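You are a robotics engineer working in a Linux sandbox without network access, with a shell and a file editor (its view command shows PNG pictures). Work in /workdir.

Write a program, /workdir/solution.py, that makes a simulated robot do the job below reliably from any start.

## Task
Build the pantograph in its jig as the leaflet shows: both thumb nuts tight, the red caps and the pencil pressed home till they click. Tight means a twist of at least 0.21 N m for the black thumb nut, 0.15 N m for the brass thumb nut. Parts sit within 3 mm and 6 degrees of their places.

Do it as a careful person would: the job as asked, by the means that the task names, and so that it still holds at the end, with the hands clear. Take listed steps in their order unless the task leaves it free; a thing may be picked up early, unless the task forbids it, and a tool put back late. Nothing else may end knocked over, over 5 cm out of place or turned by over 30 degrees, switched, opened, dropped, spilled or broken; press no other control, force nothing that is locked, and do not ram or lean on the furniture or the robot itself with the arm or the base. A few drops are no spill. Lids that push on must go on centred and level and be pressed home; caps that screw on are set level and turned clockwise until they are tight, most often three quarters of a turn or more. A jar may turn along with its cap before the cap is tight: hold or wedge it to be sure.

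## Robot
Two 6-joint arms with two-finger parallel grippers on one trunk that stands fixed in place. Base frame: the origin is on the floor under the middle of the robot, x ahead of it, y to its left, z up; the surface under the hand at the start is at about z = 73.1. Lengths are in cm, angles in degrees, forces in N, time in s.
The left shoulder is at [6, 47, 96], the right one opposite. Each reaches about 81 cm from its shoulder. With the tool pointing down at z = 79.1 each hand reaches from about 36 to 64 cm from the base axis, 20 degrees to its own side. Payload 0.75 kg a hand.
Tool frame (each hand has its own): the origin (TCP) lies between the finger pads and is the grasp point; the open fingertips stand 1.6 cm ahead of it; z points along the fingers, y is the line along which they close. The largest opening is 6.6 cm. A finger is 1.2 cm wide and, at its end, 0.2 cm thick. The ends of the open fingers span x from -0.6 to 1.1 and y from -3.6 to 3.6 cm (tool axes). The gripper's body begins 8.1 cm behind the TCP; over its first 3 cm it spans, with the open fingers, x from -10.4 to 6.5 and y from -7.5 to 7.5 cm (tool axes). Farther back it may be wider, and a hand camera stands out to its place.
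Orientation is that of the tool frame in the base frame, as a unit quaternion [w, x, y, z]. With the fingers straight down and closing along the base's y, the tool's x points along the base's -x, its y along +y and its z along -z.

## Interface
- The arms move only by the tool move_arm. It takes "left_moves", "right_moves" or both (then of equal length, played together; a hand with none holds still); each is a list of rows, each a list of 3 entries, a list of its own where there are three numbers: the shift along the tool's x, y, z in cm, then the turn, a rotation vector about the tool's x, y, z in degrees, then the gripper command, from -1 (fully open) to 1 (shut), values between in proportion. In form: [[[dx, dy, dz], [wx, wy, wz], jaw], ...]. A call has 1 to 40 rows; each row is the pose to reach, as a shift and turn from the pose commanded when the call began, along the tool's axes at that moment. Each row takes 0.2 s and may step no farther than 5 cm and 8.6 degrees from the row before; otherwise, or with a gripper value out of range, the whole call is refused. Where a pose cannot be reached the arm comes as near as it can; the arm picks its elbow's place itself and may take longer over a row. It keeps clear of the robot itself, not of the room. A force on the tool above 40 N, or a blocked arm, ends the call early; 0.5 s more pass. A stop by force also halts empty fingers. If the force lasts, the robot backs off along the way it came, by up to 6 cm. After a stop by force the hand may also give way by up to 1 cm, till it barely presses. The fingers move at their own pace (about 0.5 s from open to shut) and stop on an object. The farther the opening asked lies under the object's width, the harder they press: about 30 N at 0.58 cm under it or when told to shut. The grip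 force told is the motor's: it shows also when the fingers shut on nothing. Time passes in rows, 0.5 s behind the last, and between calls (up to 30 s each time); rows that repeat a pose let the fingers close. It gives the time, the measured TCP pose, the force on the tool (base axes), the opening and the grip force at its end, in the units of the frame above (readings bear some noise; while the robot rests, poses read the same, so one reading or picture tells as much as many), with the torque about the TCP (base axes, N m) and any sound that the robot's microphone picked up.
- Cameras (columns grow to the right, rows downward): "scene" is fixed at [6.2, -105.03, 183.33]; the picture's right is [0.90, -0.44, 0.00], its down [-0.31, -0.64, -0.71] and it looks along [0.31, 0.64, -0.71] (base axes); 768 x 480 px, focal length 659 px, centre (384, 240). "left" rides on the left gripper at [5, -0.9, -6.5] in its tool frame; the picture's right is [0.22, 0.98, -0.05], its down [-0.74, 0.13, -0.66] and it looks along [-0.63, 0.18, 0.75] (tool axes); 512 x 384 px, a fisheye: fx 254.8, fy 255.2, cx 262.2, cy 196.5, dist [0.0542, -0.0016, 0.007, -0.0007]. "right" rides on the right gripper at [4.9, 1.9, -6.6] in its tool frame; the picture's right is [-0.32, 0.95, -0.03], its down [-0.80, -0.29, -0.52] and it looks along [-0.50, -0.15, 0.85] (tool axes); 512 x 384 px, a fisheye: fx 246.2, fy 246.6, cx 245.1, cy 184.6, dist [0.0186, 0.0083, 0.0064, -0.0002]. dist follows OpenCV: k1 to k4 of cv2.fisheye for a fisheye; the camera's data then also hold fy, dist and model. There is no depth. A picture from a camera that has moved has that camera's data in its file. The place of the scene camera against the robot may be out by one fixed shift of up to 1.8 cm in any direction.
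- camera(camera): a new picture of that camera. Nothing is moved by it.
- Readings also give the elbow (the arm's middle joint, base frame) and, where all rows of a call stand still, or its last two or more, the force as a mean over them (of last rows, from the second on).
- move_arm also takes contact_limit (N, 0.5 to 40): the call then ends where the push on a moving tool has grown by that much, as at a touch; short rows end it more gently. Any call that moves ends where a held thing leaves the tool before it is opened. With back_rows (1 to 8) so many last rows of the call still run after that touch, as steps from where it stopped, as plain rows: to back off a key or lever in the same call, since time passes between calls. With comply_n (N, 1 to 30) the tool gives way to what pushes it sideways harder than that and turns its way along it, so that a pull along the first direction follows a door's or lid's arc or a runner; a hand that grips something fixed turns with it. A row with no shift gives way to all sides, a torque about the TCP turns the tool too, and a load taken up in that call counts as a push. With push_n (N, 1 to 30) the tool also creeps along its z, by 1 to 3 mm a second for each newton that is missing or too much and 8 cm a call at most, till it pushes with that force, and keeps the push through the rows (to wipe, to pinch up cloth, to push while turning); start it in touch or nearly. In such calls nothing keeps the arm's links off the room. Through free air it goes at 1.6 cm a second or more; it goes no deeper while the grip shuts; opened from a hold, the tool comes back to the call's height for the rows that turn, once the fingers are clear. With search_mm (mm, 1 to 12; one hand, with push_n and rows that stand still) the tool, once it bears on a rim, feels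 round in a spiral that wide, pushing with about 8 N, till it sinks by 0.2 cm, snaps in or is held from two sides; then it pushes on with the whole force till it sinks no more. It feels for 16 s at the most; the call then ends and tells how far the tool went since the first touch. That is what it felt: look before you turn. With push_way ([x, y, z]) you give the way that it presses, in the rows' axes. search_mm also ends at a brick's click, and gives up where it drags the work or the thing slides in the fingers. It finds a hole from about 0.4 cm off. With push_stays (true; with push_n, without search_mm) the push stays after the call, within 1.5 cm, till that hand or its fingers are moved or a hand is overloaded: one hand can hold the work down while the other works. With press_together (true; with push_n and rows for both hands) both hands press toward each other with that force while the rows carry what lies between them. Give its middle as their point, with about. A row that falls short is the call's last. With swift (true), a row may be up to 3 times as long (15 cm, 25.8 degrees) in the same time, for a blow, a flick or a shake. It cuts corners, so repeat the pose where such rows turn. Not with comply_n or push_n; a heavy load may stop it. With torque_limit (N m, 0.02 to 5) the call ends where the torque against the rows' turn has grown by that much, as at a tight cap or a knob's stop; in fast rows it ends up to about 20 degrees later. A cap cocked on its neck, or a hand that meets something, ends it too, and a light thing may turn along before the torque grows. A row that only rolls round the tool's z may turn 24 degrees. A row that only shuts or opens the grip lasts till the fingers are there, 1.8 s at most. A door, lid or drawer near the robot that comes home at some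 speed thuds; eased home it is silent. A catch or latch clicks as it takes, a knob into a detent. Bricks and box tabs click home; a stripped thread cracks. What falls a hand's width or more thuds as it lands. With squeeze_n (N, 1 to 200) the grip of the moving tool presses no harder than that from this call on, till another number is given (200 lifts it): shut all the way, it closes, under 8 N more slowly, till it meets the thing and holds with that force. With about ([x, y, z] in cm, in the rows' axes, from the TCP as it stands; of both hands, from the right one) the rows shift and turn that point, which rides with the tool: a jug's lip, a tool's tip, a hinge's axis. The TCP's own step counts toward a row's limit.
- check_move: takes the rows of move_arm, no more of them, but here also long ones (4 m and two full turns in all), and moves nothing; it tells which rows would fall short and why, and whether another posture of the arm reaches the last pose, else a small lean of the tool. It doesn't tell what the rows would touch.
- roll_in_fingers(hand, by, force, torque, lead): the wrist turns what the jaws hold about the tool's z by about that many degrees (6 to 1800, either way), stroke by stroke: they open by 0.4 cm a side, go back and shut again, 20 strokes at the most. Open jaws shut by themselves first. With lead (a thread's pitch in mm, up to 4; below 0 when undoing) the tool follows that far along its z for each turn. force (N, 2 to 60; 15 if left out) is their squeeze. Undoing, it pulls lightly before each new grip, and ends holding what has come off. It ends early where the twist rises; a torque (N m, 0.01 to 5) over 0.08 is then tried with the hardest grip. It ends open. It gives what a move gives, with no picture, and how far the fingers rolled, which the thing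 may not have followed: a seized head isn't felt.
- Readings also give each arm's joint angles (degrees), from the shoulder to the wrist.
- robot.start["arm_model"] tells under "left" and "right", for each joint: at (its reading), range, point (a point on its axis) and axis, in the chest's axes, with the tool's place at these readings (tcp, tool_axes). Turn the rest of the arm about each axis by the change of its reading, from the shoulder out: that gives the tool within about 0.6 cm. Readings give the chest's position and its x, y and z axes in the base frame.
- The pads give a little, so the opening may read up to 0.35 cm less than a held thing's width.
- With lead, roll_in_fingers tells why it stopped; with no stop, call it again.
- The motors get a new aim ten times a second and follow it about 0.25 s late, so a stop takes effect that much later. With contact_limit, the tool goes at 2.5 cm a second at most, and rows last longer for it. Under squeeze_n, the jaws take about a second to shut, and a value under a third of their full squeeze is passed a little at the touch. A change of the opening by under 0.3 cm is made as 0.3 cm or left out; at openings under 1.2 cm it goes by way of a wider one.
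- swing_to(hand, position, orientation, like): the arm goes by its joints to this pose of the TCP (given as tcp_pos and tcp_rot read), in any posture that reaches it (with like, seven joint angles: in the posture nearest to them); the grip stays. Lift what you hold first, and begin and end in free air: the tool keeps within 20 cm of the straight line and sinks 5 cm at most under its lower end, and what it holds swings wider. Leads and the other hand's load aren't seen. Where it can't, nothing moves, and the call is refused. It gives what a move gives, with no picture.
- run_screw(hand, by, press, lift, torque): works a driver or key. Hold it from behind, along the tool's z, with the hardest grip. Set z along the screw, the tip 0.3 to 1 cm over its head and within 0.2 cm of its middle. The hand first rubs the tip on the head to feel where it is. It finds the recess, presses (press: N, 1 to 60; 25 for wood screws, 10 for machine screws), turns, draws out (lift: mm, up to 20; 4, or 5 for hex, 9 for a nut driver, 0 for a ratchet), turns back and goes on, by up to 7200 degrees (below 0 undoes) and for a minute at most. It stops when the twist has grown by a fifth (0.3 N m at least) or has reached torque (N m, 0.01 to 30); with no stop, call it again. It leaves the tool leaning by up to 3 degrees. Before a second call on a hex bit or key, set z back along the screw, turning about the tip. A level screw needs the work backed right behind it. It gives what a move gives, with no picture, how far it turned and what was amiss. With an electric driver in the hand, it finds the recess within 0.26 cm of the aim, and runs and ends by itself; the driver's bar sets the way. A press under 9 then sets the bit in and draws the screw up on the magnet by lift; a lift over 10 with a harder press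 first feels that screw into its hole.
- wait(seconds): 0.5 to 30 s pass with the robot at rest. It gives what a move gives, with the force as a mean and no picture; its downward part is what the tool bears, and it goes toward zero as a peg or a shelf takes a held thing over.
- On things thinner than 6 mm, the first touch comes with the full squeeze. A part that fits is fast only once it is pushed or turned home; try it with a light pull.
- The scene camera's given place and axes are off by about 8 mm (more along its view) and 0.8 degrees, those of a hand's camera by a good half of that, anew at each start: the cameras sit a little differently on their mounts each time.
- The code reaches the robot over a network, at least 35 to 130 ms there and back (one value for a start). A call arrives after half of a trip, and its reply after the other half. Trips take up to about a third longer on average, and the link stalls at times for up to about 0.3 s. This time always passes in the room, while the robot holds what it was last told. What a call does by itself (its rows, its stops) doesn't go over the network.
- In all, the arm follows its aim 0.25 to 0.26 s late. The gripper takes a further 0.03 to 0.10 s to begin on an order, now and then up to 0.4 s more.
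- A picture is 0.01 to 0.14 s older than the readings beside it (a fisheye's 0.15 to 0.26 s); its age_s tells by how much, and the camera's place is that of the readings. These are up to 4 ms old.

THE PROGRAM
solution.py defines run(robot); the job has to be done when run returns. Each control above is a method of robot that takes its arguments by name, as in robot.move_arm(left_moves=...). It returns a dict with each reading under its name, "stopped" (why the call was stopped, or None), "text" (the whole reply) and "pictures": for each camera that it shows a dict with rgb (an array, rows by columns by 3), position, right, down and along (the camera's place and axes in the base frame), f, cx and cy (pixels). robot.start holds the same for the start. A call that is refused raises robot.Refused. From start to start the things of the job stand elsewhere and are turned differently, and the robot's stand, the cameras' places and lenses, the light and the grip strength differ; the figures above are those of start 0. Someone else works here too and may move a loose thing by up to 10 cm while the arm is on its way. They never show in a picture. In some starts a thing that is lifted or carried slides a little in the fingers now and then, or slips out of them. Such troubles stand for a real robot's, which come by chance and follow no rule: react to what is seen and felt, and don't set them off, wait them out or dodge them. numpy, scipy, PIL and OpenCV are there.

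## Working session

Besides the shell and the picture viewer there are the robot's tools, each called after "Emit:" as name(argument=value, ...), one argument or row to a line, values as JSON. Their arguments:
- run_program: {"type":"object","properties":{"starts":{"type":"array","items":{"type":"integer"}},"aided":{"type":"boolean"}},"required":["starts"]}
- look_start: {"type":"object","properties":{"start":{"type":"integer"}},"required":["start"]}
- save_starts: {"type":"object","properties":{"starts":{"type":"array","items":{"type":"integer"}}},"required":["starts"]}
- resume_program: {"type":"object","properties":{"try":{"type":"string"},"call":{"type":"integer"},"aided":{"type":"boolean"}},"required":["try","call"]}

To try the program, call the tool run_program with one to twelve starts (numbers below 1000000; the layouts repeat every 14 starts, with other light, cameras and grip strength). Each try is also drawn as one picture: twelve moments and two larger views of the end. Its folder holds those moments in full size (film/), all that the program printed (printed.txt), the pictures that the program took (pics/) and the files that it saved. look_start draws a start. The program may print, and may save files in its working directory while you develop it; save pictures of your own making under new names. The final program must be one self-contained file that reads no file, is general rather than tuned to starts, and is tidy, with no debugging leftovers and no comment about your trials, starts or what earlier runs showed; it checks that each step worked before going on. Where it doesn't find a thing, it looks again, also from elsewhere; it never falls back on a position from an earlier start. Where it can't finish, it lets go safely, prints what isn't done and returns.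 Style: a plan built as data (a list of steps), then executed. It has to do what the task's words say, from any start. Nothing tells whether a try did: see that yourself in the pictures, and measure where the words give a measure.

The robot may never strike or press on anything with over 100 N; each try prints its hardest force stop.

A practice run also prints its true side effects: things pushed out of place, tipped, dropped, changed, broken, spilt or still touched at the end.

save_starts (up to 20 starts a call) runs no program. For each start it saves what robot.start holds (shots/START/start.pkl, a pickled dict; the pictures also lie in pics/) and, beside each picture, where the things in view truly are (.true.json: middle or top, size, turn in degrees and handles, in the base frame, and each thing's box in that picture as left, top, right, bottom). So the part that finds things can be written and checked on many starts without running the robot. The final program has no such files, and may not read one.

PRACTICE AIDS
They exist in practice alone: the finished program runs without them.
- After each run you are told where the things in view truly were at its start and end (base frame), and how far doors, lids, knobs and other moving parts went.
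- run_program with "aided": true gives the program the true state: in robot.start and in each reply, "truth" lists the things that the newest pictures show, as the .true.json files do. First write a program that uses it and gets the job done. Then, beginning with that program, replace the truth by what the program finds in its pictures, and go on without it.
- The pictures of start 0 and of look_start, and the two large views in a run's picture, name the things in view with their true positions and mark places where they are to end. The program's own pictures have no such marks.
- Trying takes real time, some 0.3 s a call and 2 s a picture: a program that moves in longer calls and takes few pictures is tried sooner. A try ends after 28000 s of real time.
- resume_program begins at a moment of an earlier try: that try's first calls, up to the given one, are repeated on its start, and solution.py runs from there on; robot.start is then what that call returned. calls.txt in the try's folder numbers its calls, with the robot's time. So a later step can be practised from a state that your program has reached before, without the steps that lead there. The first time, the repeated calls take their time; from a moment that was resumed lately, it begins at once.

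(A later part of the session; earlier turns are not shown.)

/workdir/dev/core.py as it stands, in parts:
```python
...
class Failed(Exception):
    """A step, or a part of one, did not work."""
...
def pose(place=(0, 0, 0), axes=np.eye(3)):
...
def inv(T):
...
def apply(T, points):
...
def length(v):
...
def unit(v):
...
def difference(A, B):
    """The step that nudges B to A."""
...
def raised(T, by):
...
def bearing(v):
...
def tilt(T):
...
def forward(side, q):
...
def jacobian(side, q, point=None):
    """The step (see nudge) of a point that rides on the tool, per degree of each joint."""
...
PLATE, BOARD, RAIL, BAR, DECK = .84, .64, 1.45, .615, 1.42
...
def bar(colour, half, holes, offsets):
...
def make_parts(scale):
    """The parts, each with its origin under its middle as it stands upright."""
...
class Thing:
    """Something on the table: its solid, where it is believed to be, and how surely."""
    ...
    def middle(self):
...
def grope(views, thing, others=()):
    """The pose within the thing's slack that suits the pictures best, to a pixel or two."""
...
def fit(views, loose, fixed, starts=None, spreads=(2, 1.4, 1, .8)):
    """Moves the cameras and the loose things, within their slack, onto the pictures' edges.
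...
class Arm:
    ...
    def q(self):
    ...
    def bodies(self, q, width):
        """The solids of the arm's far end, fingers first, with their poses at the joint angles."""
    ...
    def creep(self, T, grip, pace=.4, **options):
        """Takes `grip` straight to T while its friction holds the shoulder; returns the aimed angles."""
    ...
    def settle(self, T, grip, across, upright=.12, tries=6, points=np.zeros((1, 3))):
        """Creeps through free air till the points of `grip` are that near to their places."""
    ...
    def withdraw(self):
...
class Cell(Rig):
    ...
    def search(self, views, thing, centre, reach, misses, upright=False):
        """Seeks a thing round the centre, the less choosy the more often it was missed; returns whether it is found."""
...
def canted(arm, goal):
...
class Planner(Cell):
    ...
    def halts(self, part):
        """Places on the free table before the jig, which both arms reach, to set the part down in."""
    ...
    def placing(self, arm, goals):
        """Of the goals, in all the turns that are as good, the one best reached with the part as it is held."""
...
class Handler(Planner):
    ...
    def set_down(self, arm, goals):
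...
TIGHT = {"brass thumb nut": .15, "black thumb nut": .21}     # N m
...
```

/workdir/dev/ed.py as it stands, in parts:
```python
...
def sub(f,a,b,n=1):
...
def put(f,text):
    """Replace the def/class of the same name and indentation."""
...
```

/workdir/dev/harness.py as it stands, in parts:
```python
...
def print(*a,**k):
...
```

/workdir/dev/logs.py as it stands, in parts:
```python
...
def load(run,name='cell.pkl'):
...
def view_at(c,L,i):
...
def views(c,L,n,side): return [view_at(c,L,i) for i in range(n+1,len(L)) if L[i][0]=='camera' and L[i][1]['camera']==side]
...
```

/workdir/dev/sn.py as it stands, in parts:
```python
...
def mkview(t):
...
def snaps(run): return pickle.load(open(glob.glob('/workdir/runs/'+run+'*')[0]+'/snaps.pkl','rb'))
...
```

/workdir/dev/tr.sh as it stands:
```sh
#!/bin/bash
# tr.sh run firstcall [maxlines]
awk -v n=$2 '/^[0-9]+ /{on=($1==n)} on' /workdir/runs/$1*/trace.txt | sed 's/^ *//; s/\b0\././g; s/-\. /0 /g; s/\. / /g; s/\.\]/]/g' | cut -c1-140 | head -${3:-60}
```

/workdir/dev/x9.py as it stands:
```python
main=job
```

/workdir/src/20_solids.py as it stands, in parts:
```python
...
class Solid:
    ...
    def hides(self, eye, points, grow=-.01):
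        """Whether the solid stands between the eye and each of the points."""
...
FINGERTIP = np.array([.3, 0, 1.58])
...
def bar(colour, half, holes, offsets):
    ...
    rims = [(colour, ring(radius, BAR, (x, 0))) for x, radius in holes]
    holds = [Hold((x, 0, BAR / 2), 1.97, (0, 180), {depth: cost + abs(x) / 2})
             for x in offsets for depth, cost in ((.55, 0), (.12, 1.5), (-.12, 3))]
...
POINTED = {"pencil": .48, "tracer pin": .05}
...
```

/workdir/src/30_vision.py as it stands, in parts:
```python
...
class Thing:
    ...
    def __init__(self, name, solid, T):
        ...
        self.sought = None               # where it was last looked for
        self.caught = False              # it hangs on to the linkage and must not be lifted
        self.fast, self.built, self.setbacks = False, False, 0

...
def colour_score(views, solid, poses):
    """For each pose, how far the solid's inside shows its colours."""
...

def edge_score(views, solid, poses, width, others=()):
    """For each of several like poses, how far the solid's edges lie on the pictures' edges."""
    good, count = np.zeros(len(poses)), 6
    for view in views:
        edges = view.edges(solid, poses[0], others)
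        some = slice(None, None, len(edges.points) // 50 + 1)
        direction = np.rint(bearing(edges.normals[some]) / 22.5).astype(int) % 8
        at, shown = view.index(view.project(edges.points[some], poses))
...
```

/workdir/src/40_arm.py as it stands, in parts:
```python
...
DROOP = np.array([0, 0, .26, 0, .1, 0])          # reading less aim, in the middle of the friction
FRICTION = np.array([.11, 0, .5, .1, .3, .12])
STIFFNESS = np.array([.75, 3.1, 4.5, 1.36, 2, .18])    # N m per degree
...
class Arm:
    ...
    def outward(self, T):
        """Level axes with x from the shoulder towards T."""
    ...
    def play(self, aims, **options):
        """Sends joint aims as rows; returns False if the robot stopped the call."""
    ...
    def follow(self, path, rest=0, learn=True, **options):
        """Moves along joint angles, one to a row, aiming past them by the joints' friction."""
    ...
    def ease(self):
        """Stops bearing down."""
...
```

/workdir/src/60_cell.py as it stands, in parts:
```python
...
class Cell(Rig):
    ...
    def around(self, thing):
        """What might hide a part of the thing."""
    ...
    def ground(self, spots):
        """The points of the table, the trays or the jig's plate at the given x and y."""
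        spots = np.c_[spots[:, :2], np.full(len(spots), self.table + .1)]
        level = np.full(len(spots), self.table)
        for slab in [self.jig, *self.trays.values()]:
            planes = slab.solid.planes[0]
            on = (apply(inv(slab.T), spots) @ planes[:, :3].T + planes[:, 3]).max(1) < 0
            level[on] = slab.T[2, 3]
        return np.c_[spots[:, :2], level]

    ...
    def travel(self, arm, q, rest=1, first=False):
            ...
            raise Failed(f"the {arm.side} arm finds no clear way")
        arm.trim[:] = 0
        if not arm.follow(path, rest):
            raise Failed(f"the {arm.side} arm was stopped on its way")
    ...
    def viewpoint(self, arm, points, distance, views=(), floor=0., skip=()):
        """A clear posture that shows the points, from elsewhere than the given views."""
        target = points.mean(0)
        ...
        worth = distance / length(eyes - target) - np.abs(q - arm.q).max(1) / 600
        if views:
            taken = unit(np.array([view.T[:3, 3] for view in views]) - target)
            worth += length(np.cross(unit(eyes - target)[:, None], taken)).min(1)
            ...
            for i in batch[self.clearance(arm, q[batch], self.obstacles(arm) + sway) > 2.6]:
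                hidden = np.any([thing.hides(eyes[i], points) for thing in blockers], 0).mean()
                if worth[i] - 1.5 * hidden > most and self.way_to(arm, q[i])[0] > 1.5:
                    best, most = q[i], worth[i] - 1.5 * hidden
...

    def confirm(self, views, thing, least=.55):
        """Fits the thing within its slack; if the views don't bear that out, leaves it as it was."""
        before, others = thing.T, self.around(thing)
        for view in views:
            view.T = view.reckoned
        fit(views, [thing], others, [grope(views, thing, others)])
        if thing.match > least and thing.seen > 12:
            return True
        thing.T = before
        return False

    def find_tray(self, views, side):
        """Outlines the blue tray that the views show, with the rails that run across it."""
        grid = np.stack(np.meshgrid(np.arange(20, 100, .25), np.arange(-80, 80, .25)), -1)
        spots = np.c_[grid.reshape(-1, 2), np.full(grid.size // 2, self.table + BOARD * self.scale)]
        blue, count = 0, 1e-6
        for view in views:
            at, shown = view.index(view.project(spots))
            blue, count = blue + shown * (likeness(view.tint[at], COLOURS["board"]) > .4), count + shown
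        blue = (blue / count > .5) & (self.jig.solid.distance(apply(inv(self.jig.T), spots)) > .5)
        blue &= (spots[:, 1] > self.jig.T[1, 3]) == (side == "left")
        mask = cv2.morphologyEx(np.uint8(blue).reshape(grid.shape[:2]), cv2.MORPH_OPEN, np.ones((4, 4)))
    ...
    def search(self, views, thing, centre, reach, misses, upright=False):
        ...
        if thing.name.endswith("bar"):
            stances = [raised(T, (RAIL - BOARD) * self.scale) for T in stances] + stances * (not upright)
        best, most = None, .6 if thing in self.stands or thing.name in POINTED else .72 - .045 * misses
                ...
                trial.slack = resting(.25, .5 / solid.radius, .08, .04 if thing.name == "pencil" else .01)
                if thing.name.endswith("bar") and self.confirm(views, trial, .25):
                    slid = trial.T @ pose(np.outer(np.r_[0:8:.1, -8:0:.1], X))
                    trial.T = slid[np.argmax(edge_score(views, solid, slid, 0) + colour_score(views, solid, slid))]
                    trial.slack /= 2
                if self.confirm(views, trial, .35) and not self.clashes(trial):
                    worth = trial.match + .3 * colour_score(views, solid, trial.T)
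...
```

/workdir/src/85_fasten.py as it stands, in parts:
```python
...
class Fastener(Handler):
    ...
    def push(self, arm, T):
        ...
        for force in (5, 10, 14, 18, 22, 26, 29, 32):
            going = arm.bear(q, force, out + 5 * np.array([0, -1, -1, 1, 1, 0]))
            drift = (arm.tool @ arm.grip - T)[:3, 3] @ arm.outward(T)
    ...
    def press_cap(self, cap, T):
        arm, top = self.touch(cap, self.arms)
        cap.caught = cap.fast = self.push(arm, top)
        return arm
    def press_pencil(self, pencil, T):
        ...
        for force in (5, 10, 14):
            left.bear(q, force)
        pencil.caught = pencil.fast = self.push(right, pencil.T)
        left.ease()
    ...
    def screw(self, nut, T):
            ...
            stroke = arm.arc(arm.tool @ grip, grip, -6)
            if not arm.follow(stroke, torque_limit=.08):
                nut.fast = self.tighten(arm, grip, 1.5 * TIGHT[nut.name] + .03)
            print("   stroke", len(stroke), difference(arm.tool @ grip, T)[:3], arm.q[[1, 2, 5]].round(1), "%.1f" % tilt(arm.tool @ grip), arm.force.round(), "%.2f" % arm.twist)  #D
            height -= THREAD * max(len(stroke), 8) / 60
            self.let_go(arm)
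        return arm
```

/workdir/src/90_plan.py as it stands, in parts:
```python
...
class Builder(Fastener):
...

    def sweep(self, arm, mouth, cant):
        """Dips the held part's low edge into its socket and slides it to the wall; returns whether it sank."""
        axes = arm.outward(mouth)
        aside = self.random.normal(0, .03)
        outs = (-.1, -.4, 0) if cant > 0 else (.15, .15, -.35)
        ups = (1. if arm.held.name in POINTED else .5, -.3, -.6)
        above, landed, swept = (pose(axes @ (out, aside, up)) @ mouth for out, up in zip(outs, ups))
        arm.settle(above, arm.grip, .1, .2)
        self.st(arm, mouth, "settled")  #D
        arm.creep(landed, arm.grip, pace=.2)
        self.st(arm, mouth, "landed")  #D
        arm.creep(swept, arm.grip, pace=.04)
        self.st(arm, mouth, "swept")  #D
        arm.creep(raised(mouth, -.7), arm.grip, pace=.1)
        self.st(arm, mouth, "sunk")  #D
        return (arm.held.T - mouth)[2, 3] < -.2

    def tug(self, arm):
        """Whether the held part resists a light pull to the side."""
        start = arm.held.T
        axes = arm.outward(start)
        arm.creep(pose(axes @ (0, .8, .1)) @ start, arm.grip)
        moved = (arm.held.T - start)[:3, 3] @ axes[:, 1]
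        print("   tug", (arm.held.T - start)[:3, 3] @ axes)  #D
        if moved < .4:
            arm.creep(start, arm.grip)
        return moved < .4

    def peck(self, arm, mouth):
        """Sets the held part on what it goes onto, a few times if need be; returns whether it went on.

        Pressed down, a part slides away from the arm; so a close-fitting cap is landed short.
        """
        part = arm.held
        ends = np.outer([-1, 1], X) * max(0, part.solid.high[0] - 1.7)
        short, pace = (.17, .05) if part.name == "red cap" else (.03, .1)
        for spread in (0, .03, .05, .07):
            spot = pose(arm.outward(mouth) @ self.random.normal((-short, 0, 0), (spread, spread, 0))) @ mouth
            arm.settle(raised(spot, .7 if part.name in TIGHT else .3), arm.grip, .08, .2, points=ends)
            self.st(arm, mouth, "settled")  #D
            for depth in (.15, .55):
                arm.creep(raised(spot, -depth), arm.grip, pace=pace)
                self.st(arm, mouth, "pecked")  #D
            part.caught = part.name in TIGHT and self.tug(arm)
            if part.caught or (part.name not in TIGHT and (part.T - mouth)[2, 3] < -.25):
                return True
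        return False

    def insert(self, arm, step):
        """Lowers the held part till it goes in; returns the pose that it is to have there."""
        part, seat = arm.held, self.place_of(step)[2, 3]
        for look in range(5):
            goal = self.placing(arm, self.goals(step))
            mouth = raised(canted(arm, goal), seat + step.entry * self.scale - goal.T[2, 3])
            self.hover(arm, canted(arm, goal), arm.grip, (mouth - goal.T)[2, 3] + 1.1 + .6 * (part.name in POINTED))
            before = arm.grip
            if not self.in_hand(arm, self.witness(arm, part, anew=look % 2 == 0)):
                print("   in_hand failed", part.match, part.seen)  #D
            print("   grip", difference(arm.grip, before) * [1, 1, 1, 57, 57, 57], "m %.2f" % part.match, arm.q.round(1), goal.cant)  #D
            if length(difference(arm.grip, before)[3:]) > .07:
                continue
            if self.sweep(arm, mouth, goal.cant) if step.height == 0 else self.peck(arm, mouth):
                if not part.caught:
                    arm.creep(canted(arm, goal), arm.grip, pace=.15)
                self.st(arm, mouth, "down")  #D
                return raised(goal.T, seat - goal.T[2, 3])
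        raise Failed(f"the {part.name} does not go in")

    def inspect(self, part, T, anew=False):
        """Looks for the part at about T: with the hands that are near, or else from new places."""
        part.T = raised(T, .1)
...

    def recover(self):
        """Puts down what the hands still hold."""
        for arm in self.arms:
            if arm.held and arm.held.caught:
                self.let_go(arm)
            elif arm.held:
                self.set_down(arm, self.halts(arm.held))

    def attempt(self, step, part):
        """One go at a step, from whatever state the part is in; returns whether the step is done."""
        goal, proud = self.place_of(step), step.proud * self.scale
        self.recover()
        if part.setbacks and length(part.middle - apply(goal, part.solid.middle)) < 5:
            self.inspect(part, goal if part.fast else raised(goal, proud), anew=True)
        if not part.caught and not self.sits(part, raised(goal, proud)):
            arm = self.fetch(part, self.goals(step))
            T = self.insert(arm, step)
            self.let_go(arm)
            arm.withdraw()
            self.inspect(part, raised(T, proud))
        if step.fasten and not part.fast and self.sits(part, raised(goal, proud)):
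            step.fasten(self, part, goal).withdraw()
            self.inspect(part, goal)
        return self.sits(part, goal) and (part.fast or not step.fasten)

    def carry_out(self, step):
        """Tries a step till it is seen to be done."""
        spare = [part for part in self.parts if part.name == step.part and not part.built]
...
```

View /workdir/tmp/m.png

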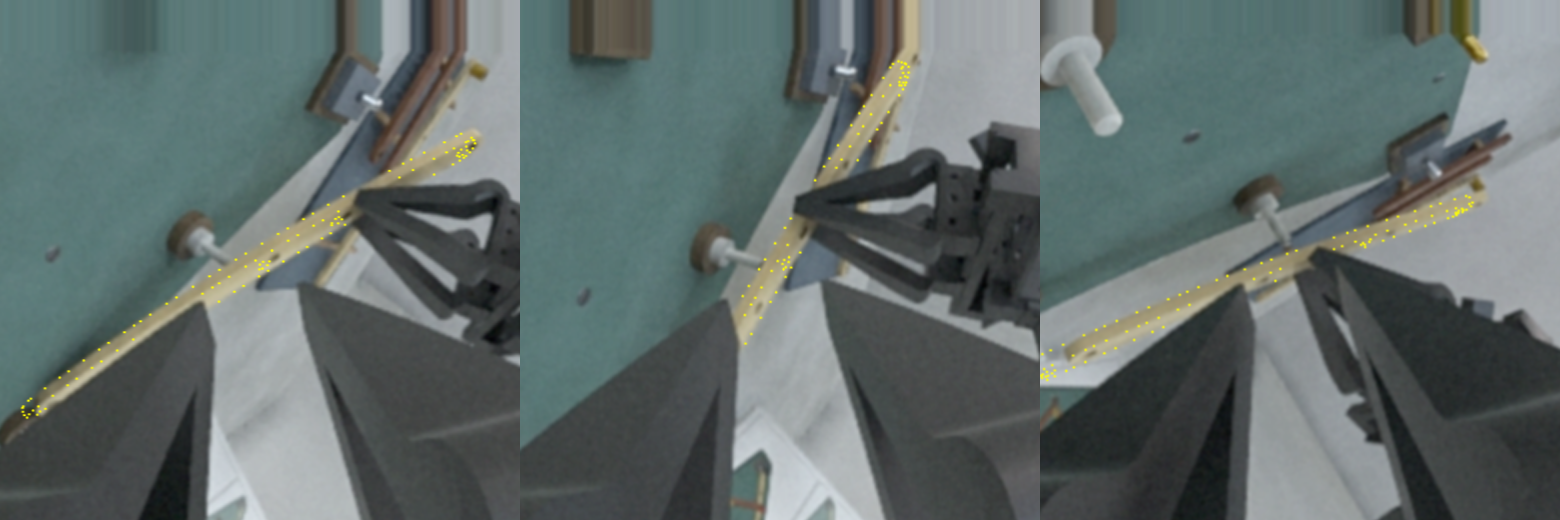

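```bash
cd /workdir/dev
python - <<'E'
import glob,re,collections
D=collections.defaultdict(list)
for d in sorted(glob.glob('/workdir/runs/03[47]*')):
    name=None
    for l in open(d+'/trace.txt'):
        if re.match(r'\d',l): name=' '.join(l.split()[1:3]); pk=None
        elif name and name.endswith('bar'):
            b=re.findall(r'\[(.*?)\]',l)
            if l.split()[0]=='picked': pk=(round(float(b[1].split()[0])),float(b[1].split()[2]),l.split()[7])
            if l.split()[0]=='grip' and pk: D[name].append((pk,round(float(b[0].split()[4])),l.split(' m ')[1][1:4])); pk=None
for n in D: print(n,' '.join('x%d,z%.1f,l%s:%d(%s)'%(*p,r,m) for p,r,m in sorted(D[n])))
E
./tr.sh 037_start28 289 6 | cut -c1-100; python sn.py 037_start28 'short bar' | cut -c1-300; grep -n "^def fit" -A42 ../src/30_vision.py | head -60
```

```text
anchor bar x-6,z-0.2,l0:0(.83) x-6,z-0.2,l20:0(.77) x-6,z0.4,l29:4(.68) x-3,z-0.2,l19:0(.65) x-3,z-0.2,l20:0(.85) x-3,z-0.2,l20:-1(.77) x-3,z-0.2,l24:-3(.86) x-3,z-0.2,l30:0(.83) x-3,z0.4,l20:0(.54) x0,z-0.2,l20:-1(.86) x0,z-0.2,l20:0(.85) x0,z-0.2,l9:0(.78) x0,z-0.2,l25:-1(.82) x0,z-0.2,l25:0(.85) x0,z-0.1,l35:-1(.73) x0,z0.4,l25:0(.86) x0,z0.4,l25:0(.62) x0,z0.4,l20:0(.54) x0,z0.4,l20:0(.77) x0,z0.4,l20:0(.80)
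short bar x0,z-0.2,l0:0(.75) x0,z-0.2,l25:0(.73) x0,z-0.1,l34:0(.69) x0,z-0.1,l40:0(.72) x0,z-0.0,l49:0(.66) x0,z0.2,l0:0(.81) x0,z0.2,l0:0(.82) x0,z0.2,l0:0(.74) x0,z0.2,l34:1(.77) x0,z0.2,l44:0(.76) x0,z0.2,l45:0(.75) x0,z0.4,l15:0(.80) x0,z0.4,l50:0(.71) x0,z0.4,l20:0(.71) x0,z0.4,l25:0(.75) x0,z0.4,l50:0(.71) x0,z0.4,l15:0(.75) x0,z0.4,l15:0(.77) x0,z0.4,l20:0(.72) x0,z0.4,l20:0(.78) x0,z0.4,l25:-1(.73) x0,z0.4,l25:1(.80) x0,z0.4,l15:0(.83) x0,z0.4,l20:-1(.84) x3,z0.2,l24:-1(.80)
pencil bar x-3,z-0.2,l19:-1(.82) x0,z0.2,l5:0(.80) x0,z0.4,l5:0(.83) x0,z0.4,l10:0(.81) x0,z0.4,l10:0(.75) x0,z0.4,l5:0(.83) x0,z0.4,l5:0(.83) x0,z0.4,l10:0(.76) x0,z0.4,l10:0(.78) x0,z0.4,l10:0(.79) x0,z0.4,l10:0(.85) x0,z0.4,l10:0(.86) x3,z-0.2,l5:-2(.80) x3,z0.4,l20:0(.72)
289 short bar ['tracer', 'right']
picked left w 1.91/2.04 m .88 lean 0 [-.02 0 .25] [0  .19]
TROUBLE ['tracer', 'right'] the short bar is not where it was
TROUBLE ['tracer', 'right'] no grasp takes the short bar to its place
TROUBLE ['tracer', 'right'] no grasp takes the short bar to its place
TROUBLE ['tracer', 'right'] no grasp takes the short bar to its place
24 n291 grasp  0.88 | 25 n298 in_hand  0.86 | 26 n304 grasp NO  0.04
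189:def fit(views, loose, fixed, starts=None, spreads=(2, 1.4, 1, .8)):
190-    """Moves the cameras and the loose things, within their slack, onto the pictures' edges.
191-
192-    Returns the information matrix of the steps, the loose things' first.
193-    """
194-    movers, things = list(loose) + list(views), list(loose) + list(fixed)
195-    beliefs = [thing.T for thing in loose] + [view.reckoned for view in views]
196-    firmness = [np.linalg.inv(t.slack @ t.slack.T + np.diag(WOBBLE / 10)**2) for t in loose]
197-    firmness += [np.diag(view.slack**-2.) for view in views]
198-    for thing, T in zip(loose, starts or ()):
199-        thing.T = T
200-    for round_, spread in enumerate(spreads):
201-        H, pull = np.zeros((6 * len(movers),) * 2), np.zeros(6 * len(movers))
202-        for k, (mover, belief, firm) in enumerate(zip(movers, beliefs, firmness)):
203-            H[6 * k:6 * k + 6, 6 * k:6 * k + 6] = firm
204-            pull[6 * k:6 * k + 6] = firm @ difference(belief, mover.T)
205-        if round_ % 2 == 0:
206-            shown = {(view, thing): view.edges(thing.solid, thing.T, [t for t in things if t is not thing])
207-                     for view in views for thing in things if thing in loose or thing.name == "jig"}
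208-        weights = {thing: [] for _, thing in shown}
209-        for (view, thing), edges in shown.items():
210-            if not len(edges.points):
211-                continue
212-            points = apply(thing.T, edges.points)
213-            pixels = view.project(points)
214-            slope = np.stack([((view.project(points + d / 1e3) - pixels) * edges.normals).sum(1)
215-                              for d in (X, Y, Z)], 1) * 1e3
216-            offset, weight = view.offsets(pixels, edges, spread)
217-            weights[thing].extend(weight)
218-            weight = weight * np.where(edges.crowded, .15, 1) / spread**2
219-            A = np.zeros((len(points), len(movers), 6))
220-            for mover, sign in ((view, -1), (thing, 1)):
221-                if mover in movers:
222-                    A[:, movers.index(mover)] = sign * np.c_[slope, np.cross(points - mover.T[:3, 3], slope)]
223-            A = A.reshape(len(points), -1)
224-            H += A.T @ (A * weight[:, None])
225-            pull += A.T @ (weight * offset)
226-        for mover, step in zip(movers, np.linalg.solve(H, pull).reshape(-1, 6)):
227-            mover.T = nudge(mover.T, step)
228-    for thing, weight in weights.items():
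229-        thing.seen, thing.match = len(weight), sum(weight) / (len(weight) + 2)
230-    return H
231-
```

```bash
cd /workdir/dev; python - <<'E'
from logs import *
n,c,L=load('037_start28','cell_0289.pkl'); cams=[(i,L[i][1]['camera']) for i in range(304,len(L)) if L[i][0]=='camera']
V=[view_at(c,L,i) for i,_ in cams[1:5]]
p=min([p for p in c.parts if p.name=='short bar'],key=lambda p:p.middle[1]); print(c.search(V,p,np.array([33,0,73.]),12,0),p.middle,tilt(p.T),bearing(p.T[:3,0]),p.match)
for k,s in make_parts(1).items(): print(k,[round(float(tilt(T))) for T in s.stances],end='; ')
E
```

```text
True [34.35 -5.3  73.33] 179.27727576490406 89.50852629927039 0.8723368979945638
anchor block [0, 90, 141, 147, 147, 90, 131]; tracer pin [0, 90]; pivot pin [0, 90]; anchor bar [0, 90, 180, 90]; short bar [0, 90, 180]; pencil bar [0, 177, 90, 90]; red cap [0, 90, 180]; brass thumb nut [0, 90, 36, 180]; black thumb nut [0, 90, 180]; pencil [0, 90]; pencil stand [0, 90, 180]; tracer stand [0, 90, 180]; 
```

```bash
cd /workdir; python - <<'E'
import sys; sys.path.insert(0,'dev')
from ed import *
# --- no latch
sub('src/30_vision.py','''        self.caught = False              # it hangs on to the linkage and must not be lifted
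''','')
sub('src/85_fasten.py','cap.caught = cap.fast','cap.fast'); sub('src/85_fasten.py','pencil.caught = pencil.fast','pencil.fast')
put('src/90_plan.py','''
    def recover(self):
        """Puts down what the hands still hold."""
        for arm in self.arms:
            if arm.held:
                self.set_down(arm, self.halts(arm.held))
''')
# --- bearing along a path
put('src/40_arm.py','''
    def bear(self, path, down, outs=0, **options):
        """Presses `grip`, which is in touch, down with about that force (and outwards with `outs`) along a path."""
        T = forward(self.side, path[0]) @ self.grip
        forces = np.outer(outs, self.outward(T)[:, 0]) - down * Z
        torques = forces @ np.degrees(jacobian(self.side, path[0], T[:3, 3])[:3]) / 100
        lag = DROOP - FRICTION * (0, 0, 1, 0, 0, 0)
        lag[1] = self.load(path[0]) * (.65 * self.sag[1] + .35 * self.sag[-1])
        return self.play(path - self.offsets - lag + self.trim + torques / STIFFNESS, **options)
''')
sub('src/85_fasten.py','arm.bear(q, force, out +','arm.bear([q] * 6, force, out +')
sub('src/85_fasten.py','left.bear(q, force)','left.bear([q] * 2, force)')
sub('src/85_fasten.py','''            if not arm.follow(stroke, torque_limit=.08):''','''            arm.trim[:] = 0
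            if not arm.bear(stroke, 6, torque_limit=.08):''')
sub('src/85_fasten.py','''            height -= THREAD * max(len(stroke), 8) / 60
''','''            height -= THREAD * max(len(stroke), 8) / 60
            arm.ease()
''')
# --- vision
sub('src/30_vision.py','''def edge_score(views, solid, poses, width, others=()):
    """For each of several like poses, how far the solid's edges lie on the pictures' edges."""
    good, count = np.zeros(len(poses)), 6
    for view in views:
        edges = view.edges(solid, poses[0], others)
        some = slice(None, None, len(edges.points) // 50 + 1)
''','''def edge_score(views, solid, poses, width, others=(), within=np.inf):
    """For each of several like poses, how far the solid's edges (`within` that y) lie on the pictures' edges."""
    good, count = np.zeros(len(poses)), 6
    for view in views:
        edges = view.edges(solid, poses[0], others)
        some = np.flatnonzero(abs(edges.points[:, 1]) < within)
        some = some[::len(some) // 50 + 1]
''')
sub('src/60_cell.py','''        for slab in [self.jig, *self.trays.values()]:
            planes = slab.solid.planes[0]
            on = (apply(inv(slab.T), spots) @ planes[:, :3].T + planes[:, 3]).max(1) < 0
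            level[on] = slab.T[2, 3]
''','''        slabs = [(slab, 0) for slab in (self.jig, *self.trays.values())]
        slabs += [(bar, BAR * self.scale) for bar in self.parts if bar.built and bar.name.endswith("bar")]
        for slab, top in slabs:
            planes = slab.solid.planes[0]
            under = apply(inv(slab.T), spots) * (1, 1, 0) + (top - .1) * Z
            on = (under @ planes[:, :3].T + planes[:, 3]).max(1) < 0
            level[on] = np.maximum(level[on], slab.T[2, 3] + top)
''')
sub('src/60_cell.py','''"""The points of the table, the trays or the jig's plate at the given x and y."""''','''"""The points of the table, the trays, the jig's plate or the linkage at the given x and y."""''')
sub('src/60_cell.py','''[raised(T, (RAIL - BOARD) * self.scale) for T in stances] + stances * (not upright)''','''[pose((RAIL - BOARD) * self.scale * Z)] + stances[:1] * (not upright)''')
E
dev/mk.sh dev/x9.py; cd dev; cat > t9.py <<'E'
from sn import *
for run in sys.argv[1:]:
    S=snaps(run); so=make_parts(S[0]['scale']); out=[]
    for i,s in enumerate(S):
        if s['name'].endswith('bar') and s['match']>.3:
            V=[mkview(t) for t in s['views']]; sh=np.r_[0:4:.08,-4:0:.08]; slid=s['T']@pose(np.outer(sh,X))
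            sc=edge_score(V,so[s['name']],slid,0,within=.85*s['scale'])+colour_score(V,so[s['name']],slid); k=sc.argmax(); far=sc[abs(sh)>.4].max()
            out.append('%s%.1f:%d'%(s['tag'][0:3:2],sh[k],100*(far-sc[abs(sh)<.2].max())))
    print(run[-2:],' '.join(out).replace('0.0','0').replace('-0:',':').replace('0:',':'))
E
python t9.py 037_start34 037_start32 037_start36 037_start31 037_start28
```

```text
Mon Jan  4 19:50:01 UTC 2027
34 ga:-52 i_:-53 ga:-38 i_-0.7:34 i_-1.2:6 i_-0.9:2 is3.6:8 is-1.9:40 ga-2.1:61 i_-2.:41 i_-1.9:36 i_-1.8:46 i_-1.8:49 i_-1.8:42 i_2.9:49 ga-1.9:70 i_-2.:38 i_-2.:38 i_-2.:40 i_-2.1:38 i_-2.2:45 i_-2.2:52 ga-2.4:76 i_-2.4:62 i_-2.4:59 i_-2.3:37 i_-2.2:38 i_-2.2:59 i_-2.2:65 ga-2.3:65 i_-2.3:33 is-1.2:7
32 ga:-39 i_:-41 is0.7:41 is0.6:45 ga0.6:36 i_0.2:-16 is:-29 ga:-40 i_:-45 ga:-45 i_:-28 is0.1:-13 ga:-42 i_:-40 ga:-38 i_:-21 is:-22 ga:-55 i_:-47 ga:-46 i_0.1:-36 is:-25
36 ga:-46 i_:-49 is:-36 is:-17 ga0.1:-1 i_:-35 is:-20 ga:-25 i_:-32 is:-25 ga:-40 i_:-40 ga:-37 i_:-25 is0.1:-22 ga:-53 i_:-48 ga:-49 i_:-40 is:-45 is:-37 ga:-9 i_:-34 is-0.1:-33 is-0.1:-27 ga:-26 i_:-27 is:-25
31 ga:-44 i_:-47 is:-16 ga:-29 i_:-36 is:-13 ga:-38 i_:-28 is:-12 is:-15 ga:-16 i_:-10 is-0.2:-4 ga:-51 i_:-45 ga:-47 i_:-39 is:-31
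28 ga:-41 i_:-28 is:-11 ga:-45 i_:-39
```

```bash
cd /workdir; python - <<'E'
import sys; sys.path.insert(0,'dev')
from ed import *
put('src/60_cell.py','''
    def confirm(self, views, thing, least=.55):
        """Fits the thing within its slack; if the views don't bear that out, leaves it as it was."""
        before, others, solid = thing.T, self.around(thing), thing.solid
        for last in (False, False, True):
            for view in views:
                view.T = view.reckoned
            fit(views, [thing], others, [grope(views, thing, others)])
            if last or not thing.name.endswith("bar") or thing.match < .25:
                break
            # A bar's long edges fit anywhere along it, so its holes and ends are sought by themselves.
            slid = thing.T @ pose(np.outer(np.r_[0:8:.1, -8:0:.1], X))
            scores = edge_score(views, solid, slid, 0, within=.85 * self.scale) + colour_score(views, solid, slid)
            if scores.max() < scores[0] + .08:
                break
            thing.T = slid[scores.argmax()]
        if thing.match > least and thing.seen > 12:
            return True
        thing.T = before
        return False
''')
sub('src/60_cell.py','''                if thing.name.endswith("bar") and self.confirm(views, trial, .25):
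                    slid = trial.T @ pose(np.outer(np.r_[0:8:.1, -8:0:.1], X))
                    trial.T = slid[np.argmax(edge_score(views, solid, slid, 0) + colour_score(views, solid, slid))]
                    trial.slack /= 2
''','''                if thing.name.endswith("bar") and self.confirm(views, trial, .25):
                    trial.slack /= 2
''')
sub('src/60_cell.py','''                hidden = np.any([thing.hides(eyes[i], points) for thing in blockers], 0).mean()
''','''                fingers = [Thing("limb", *body) for body in arm.bodies(q[i], arm.opening)[:2]]
                hidden = np.any([thing.hides(eyes[i], points) for thing in blockers + fingers], 0).mean()
''')
sub('src/60_cell.py','''        if views:
            taken =''','''        worth -= np.maximum(0, np.ptp(points[:, :2], axis=0).max()**.5 / 8 - unit(eyes - target)[:, 2]) * 2
        if views:
            taken =''')
sub('src/60_cell.py','''"""A clear posture that shows the points, from elsewhere than the given views."""''','''"""A clear posture that shows the points, from elsewhere than the given views and not too flatly."""''')
put('src/80_handling.py','''
    def in_hand(self, arm, views):
        """Finds how the held part sits in the fingers: about as it did, or else slid a good way."""
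        part, tool, fits = arm.held, arm.tool, []
        lever = part.T[:3, 3] - apply(tool, FINGERTIP - .4 * Z)
        swing = min(1, 4 / part.solid.radius)
        for loose in (1, 4):
            shifts = [np.r_[shift, 0, 0, 0] for shift in (tool[:3, :3] * (.1 * loose, .05, .1 * loose)).T]
            spins = (tool[:3, :3] * (.03, .05 * loose, .03) * swing).T
            part.slack = np.array(shifts + [np.r_[np.cross(spin, lever), spin] for spin in spins]).T
            part.T = tool @ arm.grip
            if self.confirm(views, part, .5):
                fits.append((part.match - .015 * loose, part.T))
        if fits:
            part.match, part.T = max(fits, key=lambda found: found[0])
            arm.grip = inv(tool) @ part.T
        return bool(fits)
''')
put('src/90_plan.py','''
    def sweep(self, arm, mouth, cant):
        """Dips the held part's low edge into its socket and slides it to the wall; returns whether it sank."""
        axes, block = arm.outward(mouth), arm.held.name == "anchor block"
        aside = self.random.normal(0, .03)
        outs = (-.45, -.7, -.05) if block else (-.1, -.4, 0) if cant > 0 else (.15, .15, -.35)
        ups = (1. if arm.held.name in POINTED else .5, -.3, -.6)
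        above, landed, swept = (pose(axes @ (out, aside, up)) @ mouth for out, up in zip(outs, ups))
        arm.settle(above, arm.grip, .1, .2)
        self.st(arm, mouth, "settled")  #D
        arm.creep(landed, arm.grip, pace=.2)
        self.st(arm, mouth, "landed")  #D
        arm.creep(swept, arm.grip, pace=.04)
        self.st(arm, mouth, "swept")  #D
        arm.creep(raised(mouth, -.7), arm.grip, pace=.1)
        self.st(arm, mouth, "sunk")  #D
        return (arm.held.T - mouth)[2, 3] < (-.35 if block else -.2)
''')
put('src/90_plan.py','''
    def tug(self, arm):
        """Whether the held part resists a light pull to the side."""
        start = arm.held.T
        axes = arm.outward(start)
        arm.creep(pose(axes @ (0, 1, -.03)) @ start, arm.grip)
        moved = (arm.held.T - start)[:3, 3] @ axes[:, 1]
        print("   tug", (arm.held.T - start)[:3, 3] @ axes)  #D
        if moved < .3:
            arm.creep(start, arm.grip)
        return moved < .3

    def lower(self, arm, T):
        """Takes the held part down to T bit by bit, so as not to force it; returns whether it got there."""
        stalls = 0
        while stalls < 3:
            gap = (arm.held.T - T)[:3, 3]
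            if length(gap[:2]) > .45 or gap[2] < .22:
                return length(gap[:2]) < .45
            arm.creep(raised(T, max(gap[2] - .7, -.1)), arm.grip, pace=.15)
            self.st(arm, T, "lower")  #D
            stalls += (arm.held.T - T)[2, 3] > gap[2] - .15
        return False
''')
sub('src/90_plan.py','''            part.caught = part.name in TIGHT and self.tug(arm)
            if part.caught or (part.name not in TIGHT and (part.T - mouth)[2, 3] < -.25):
                return True
''','''            sunk = (mouth - part.T)[2, 3]
            if (sunk > .04 or self.tug(arm)) if part.name in TIGHT else sunk > .23:
                return True
''')
sub('src/90_plan.py','''        Pressed down, a part slides away from the arm; so a close-fitting cap is landed short.
''','''        Pressed down, a part slides away from the arm, so it is landed short.  A nut that has caught
        its thread has hardly sunk, but would take the linkage along if it were lifted again.
''')
sub('src/90_plan.py','''        short, pace = (.17, .05) if part.name == "red cap" else (.03, .1)
''','')
sub('src/90_plan.py','normal((-short, 0, 0)','normal((-.1, 0, 0)'); sub('src/90_plan.py','arm.grip, pace=pace)','arm.grip, pace=.1)')
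put('src/90_plan.py','''
    def insert(self, arm, step):
        """Lowers the held part till it goes in; returns the pose that it is to have there."""
        part, seat = arm.held, self.place_of(step)[2, 3]
        clear = 1.7 if part.name in POINTED or part.solid.radius > 10 else 1.1
        for look in range(6):
            goal = self.placing(arm, self.goals(step))
            mouth = raised(canted(arm, goal), seat + step.entry * self.scale - goal.T[2, 3])
            self.hover(arm, canted(arm, goal), arm.grip, (mouth - goal.T)[2, 3] + clear)
            before = arm.grip
            seen = self.in_hand(arm, self.witness(arm, part, anew=look % 2 == 0))
            print("   grip", difference(arm.grip, before) * [1, 1, 1, 57, 57, 57], "m %.2f" % part.match, arm.q.round(1), goal.cant, "" if seen else "in_hand failed")  #D
            if not seen and look < 2 or length(difference(arm.grip, before)[3:]) > .07:
                continue
            if step.height == 0:
                done = self.sweep(arm, mouth, goal.cant)
            else:
                done = self.peck(arm, mouth) and (part.name in TIGHT or self.lower(arm, canted(arm, goal)))
            if done:
                return raised(goal.T, seat - goal.T[2, 3])
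        raise Failed(f"the {part.name} does not go in")
''')
put('src/90_plan.py','''
    def attempt(self, step, part):
        """One go at a step, from whatever state the part is in; returns whether the step is done."""
        goal, proud = self.place_of(step), step.proud * self.scale
        begun = raised(goal, proud + .6 * (part.name in TIGHT))
        self.recover()
        if part.setbacks and length(part.middle - apply(goal, part.solid.middle)) < 5:
            self.inspect(part, goal if part.fast else raised(goal, proud), anew=True)
        if not part.fast and not self.sits(part, begun):
            arm = self.fetch(part, self.goals(step))
            T = self.insert(arm, step)
            self.let_go(arm)
            arm.withdraw()
            self.inspect(part, raised(T, proud))
        if step.fasten and not part.fast and self.sits(part, begun):
            step.fasten(self, part, goal).withdraw()
            self.inspect(part, goal)
        return self.sits(part, goal) and (part.fast or not step.fasten)
''')
sub('src/20_solids.py','{depth: cost + abs(x) / 2}','{depth: cost + x * x / 6}')
E
dev/mk.sh dev/x9.py; dev/tr.sh 037_start35 606 30 | grep -v "^F" | cut -c1-110;  dev/tr.sh 037_start38 596 30 | grep "seated\|picked\|TROU" | cut -c1-110
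```

```text
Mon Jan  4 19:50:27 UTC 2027
606 pencil ['pencil']
TROUBLE ['pencil'] the fingers missed the pencil
picked right w .63/.72 m .73 lean 35 [.53 -.01 5.96] [.51  5.91]
grip [-.19 .1 .1 -.14 -.92 .53] m .62 [28.3 17.1 109.1 .6 30.7 -.4] 0
settled [-.01 .06 .32] [.1 8.5 -.1] [-3  -]
pecked [-.11 .12 -.12] [.3 7.6 -] [5 1 2]
pecked [-.11 -.01 -.54] [.1 6.3 -.4] [4 -1 2]
down [.34 .04 -1.53] [.3 -.8 -.2] [6  7]
seated True .67 169 [-.08 .02 0 -.06 .07 .08]
picked right w .63/.72 m .76 lean 0 [-.01  5.73] [0 0 5.75]
touch left [-42.6 56.6 52.8 -.2 41.3 .7] [.1 -.03 .17]
[665] move_arm: None ['heard: snap']
seated True .74 69 [-.09 .11 -.08 -.07 .04 -.13]
TROUBLE ['pencil'] the fingers missed the pencil
picked right w .68/.75 m .77 lean 40 [.59 .07 6.13] [.59 .06 6.16]
seated True .70 174 [.05 -.13 -.03  -.08 .1]
picked right w .67/.75 m .71 lean 0 [-.01 -.01 5.92] [0  5.94]
seated True .74 86 [-.01 -.01 .17 .41 -.24 .01]
```

```bash
cd /workdir && wc -l src/* && cat dev/mk.sh
```

```text
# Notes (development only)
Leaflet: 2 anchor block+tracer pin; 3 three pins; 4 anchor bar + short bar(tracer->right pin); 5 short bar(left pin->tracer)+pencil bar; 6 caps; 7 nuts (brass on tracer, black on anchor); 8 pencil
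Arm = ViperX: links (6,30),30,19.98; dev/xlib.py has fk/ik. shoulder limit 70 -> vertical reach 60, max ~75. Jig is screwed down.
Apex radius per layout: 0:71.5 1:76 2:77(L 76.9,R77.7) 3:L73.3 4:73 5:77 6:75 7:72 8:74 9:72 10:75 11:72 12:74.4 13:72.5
Overhead posture is BLOCKED (arm near body at q1<-93.5): not usable. Far apex ideas: tilted pin insertion, fingertip grips, press via held nut.
   23 src/00_head.py
  132 src/10_geometry.py
  261 src/20_solids.py
  267 src/30_vision.py
  226 src/40_arm.py
  134 src/50_rig.py
  336 src/60_cell.py
  100 src/70_planner.py
  108 src/80_handling.py
  115 src/85_fasten.py
  219 src/90_plan.py
 1921 total
#!/bin/bash
cd /workdir; cat src/*.py > dev/core.py; cat dev/core.py dev/harness.py "$@" > solution.py; python3 -m py_compile solution.py; date
```

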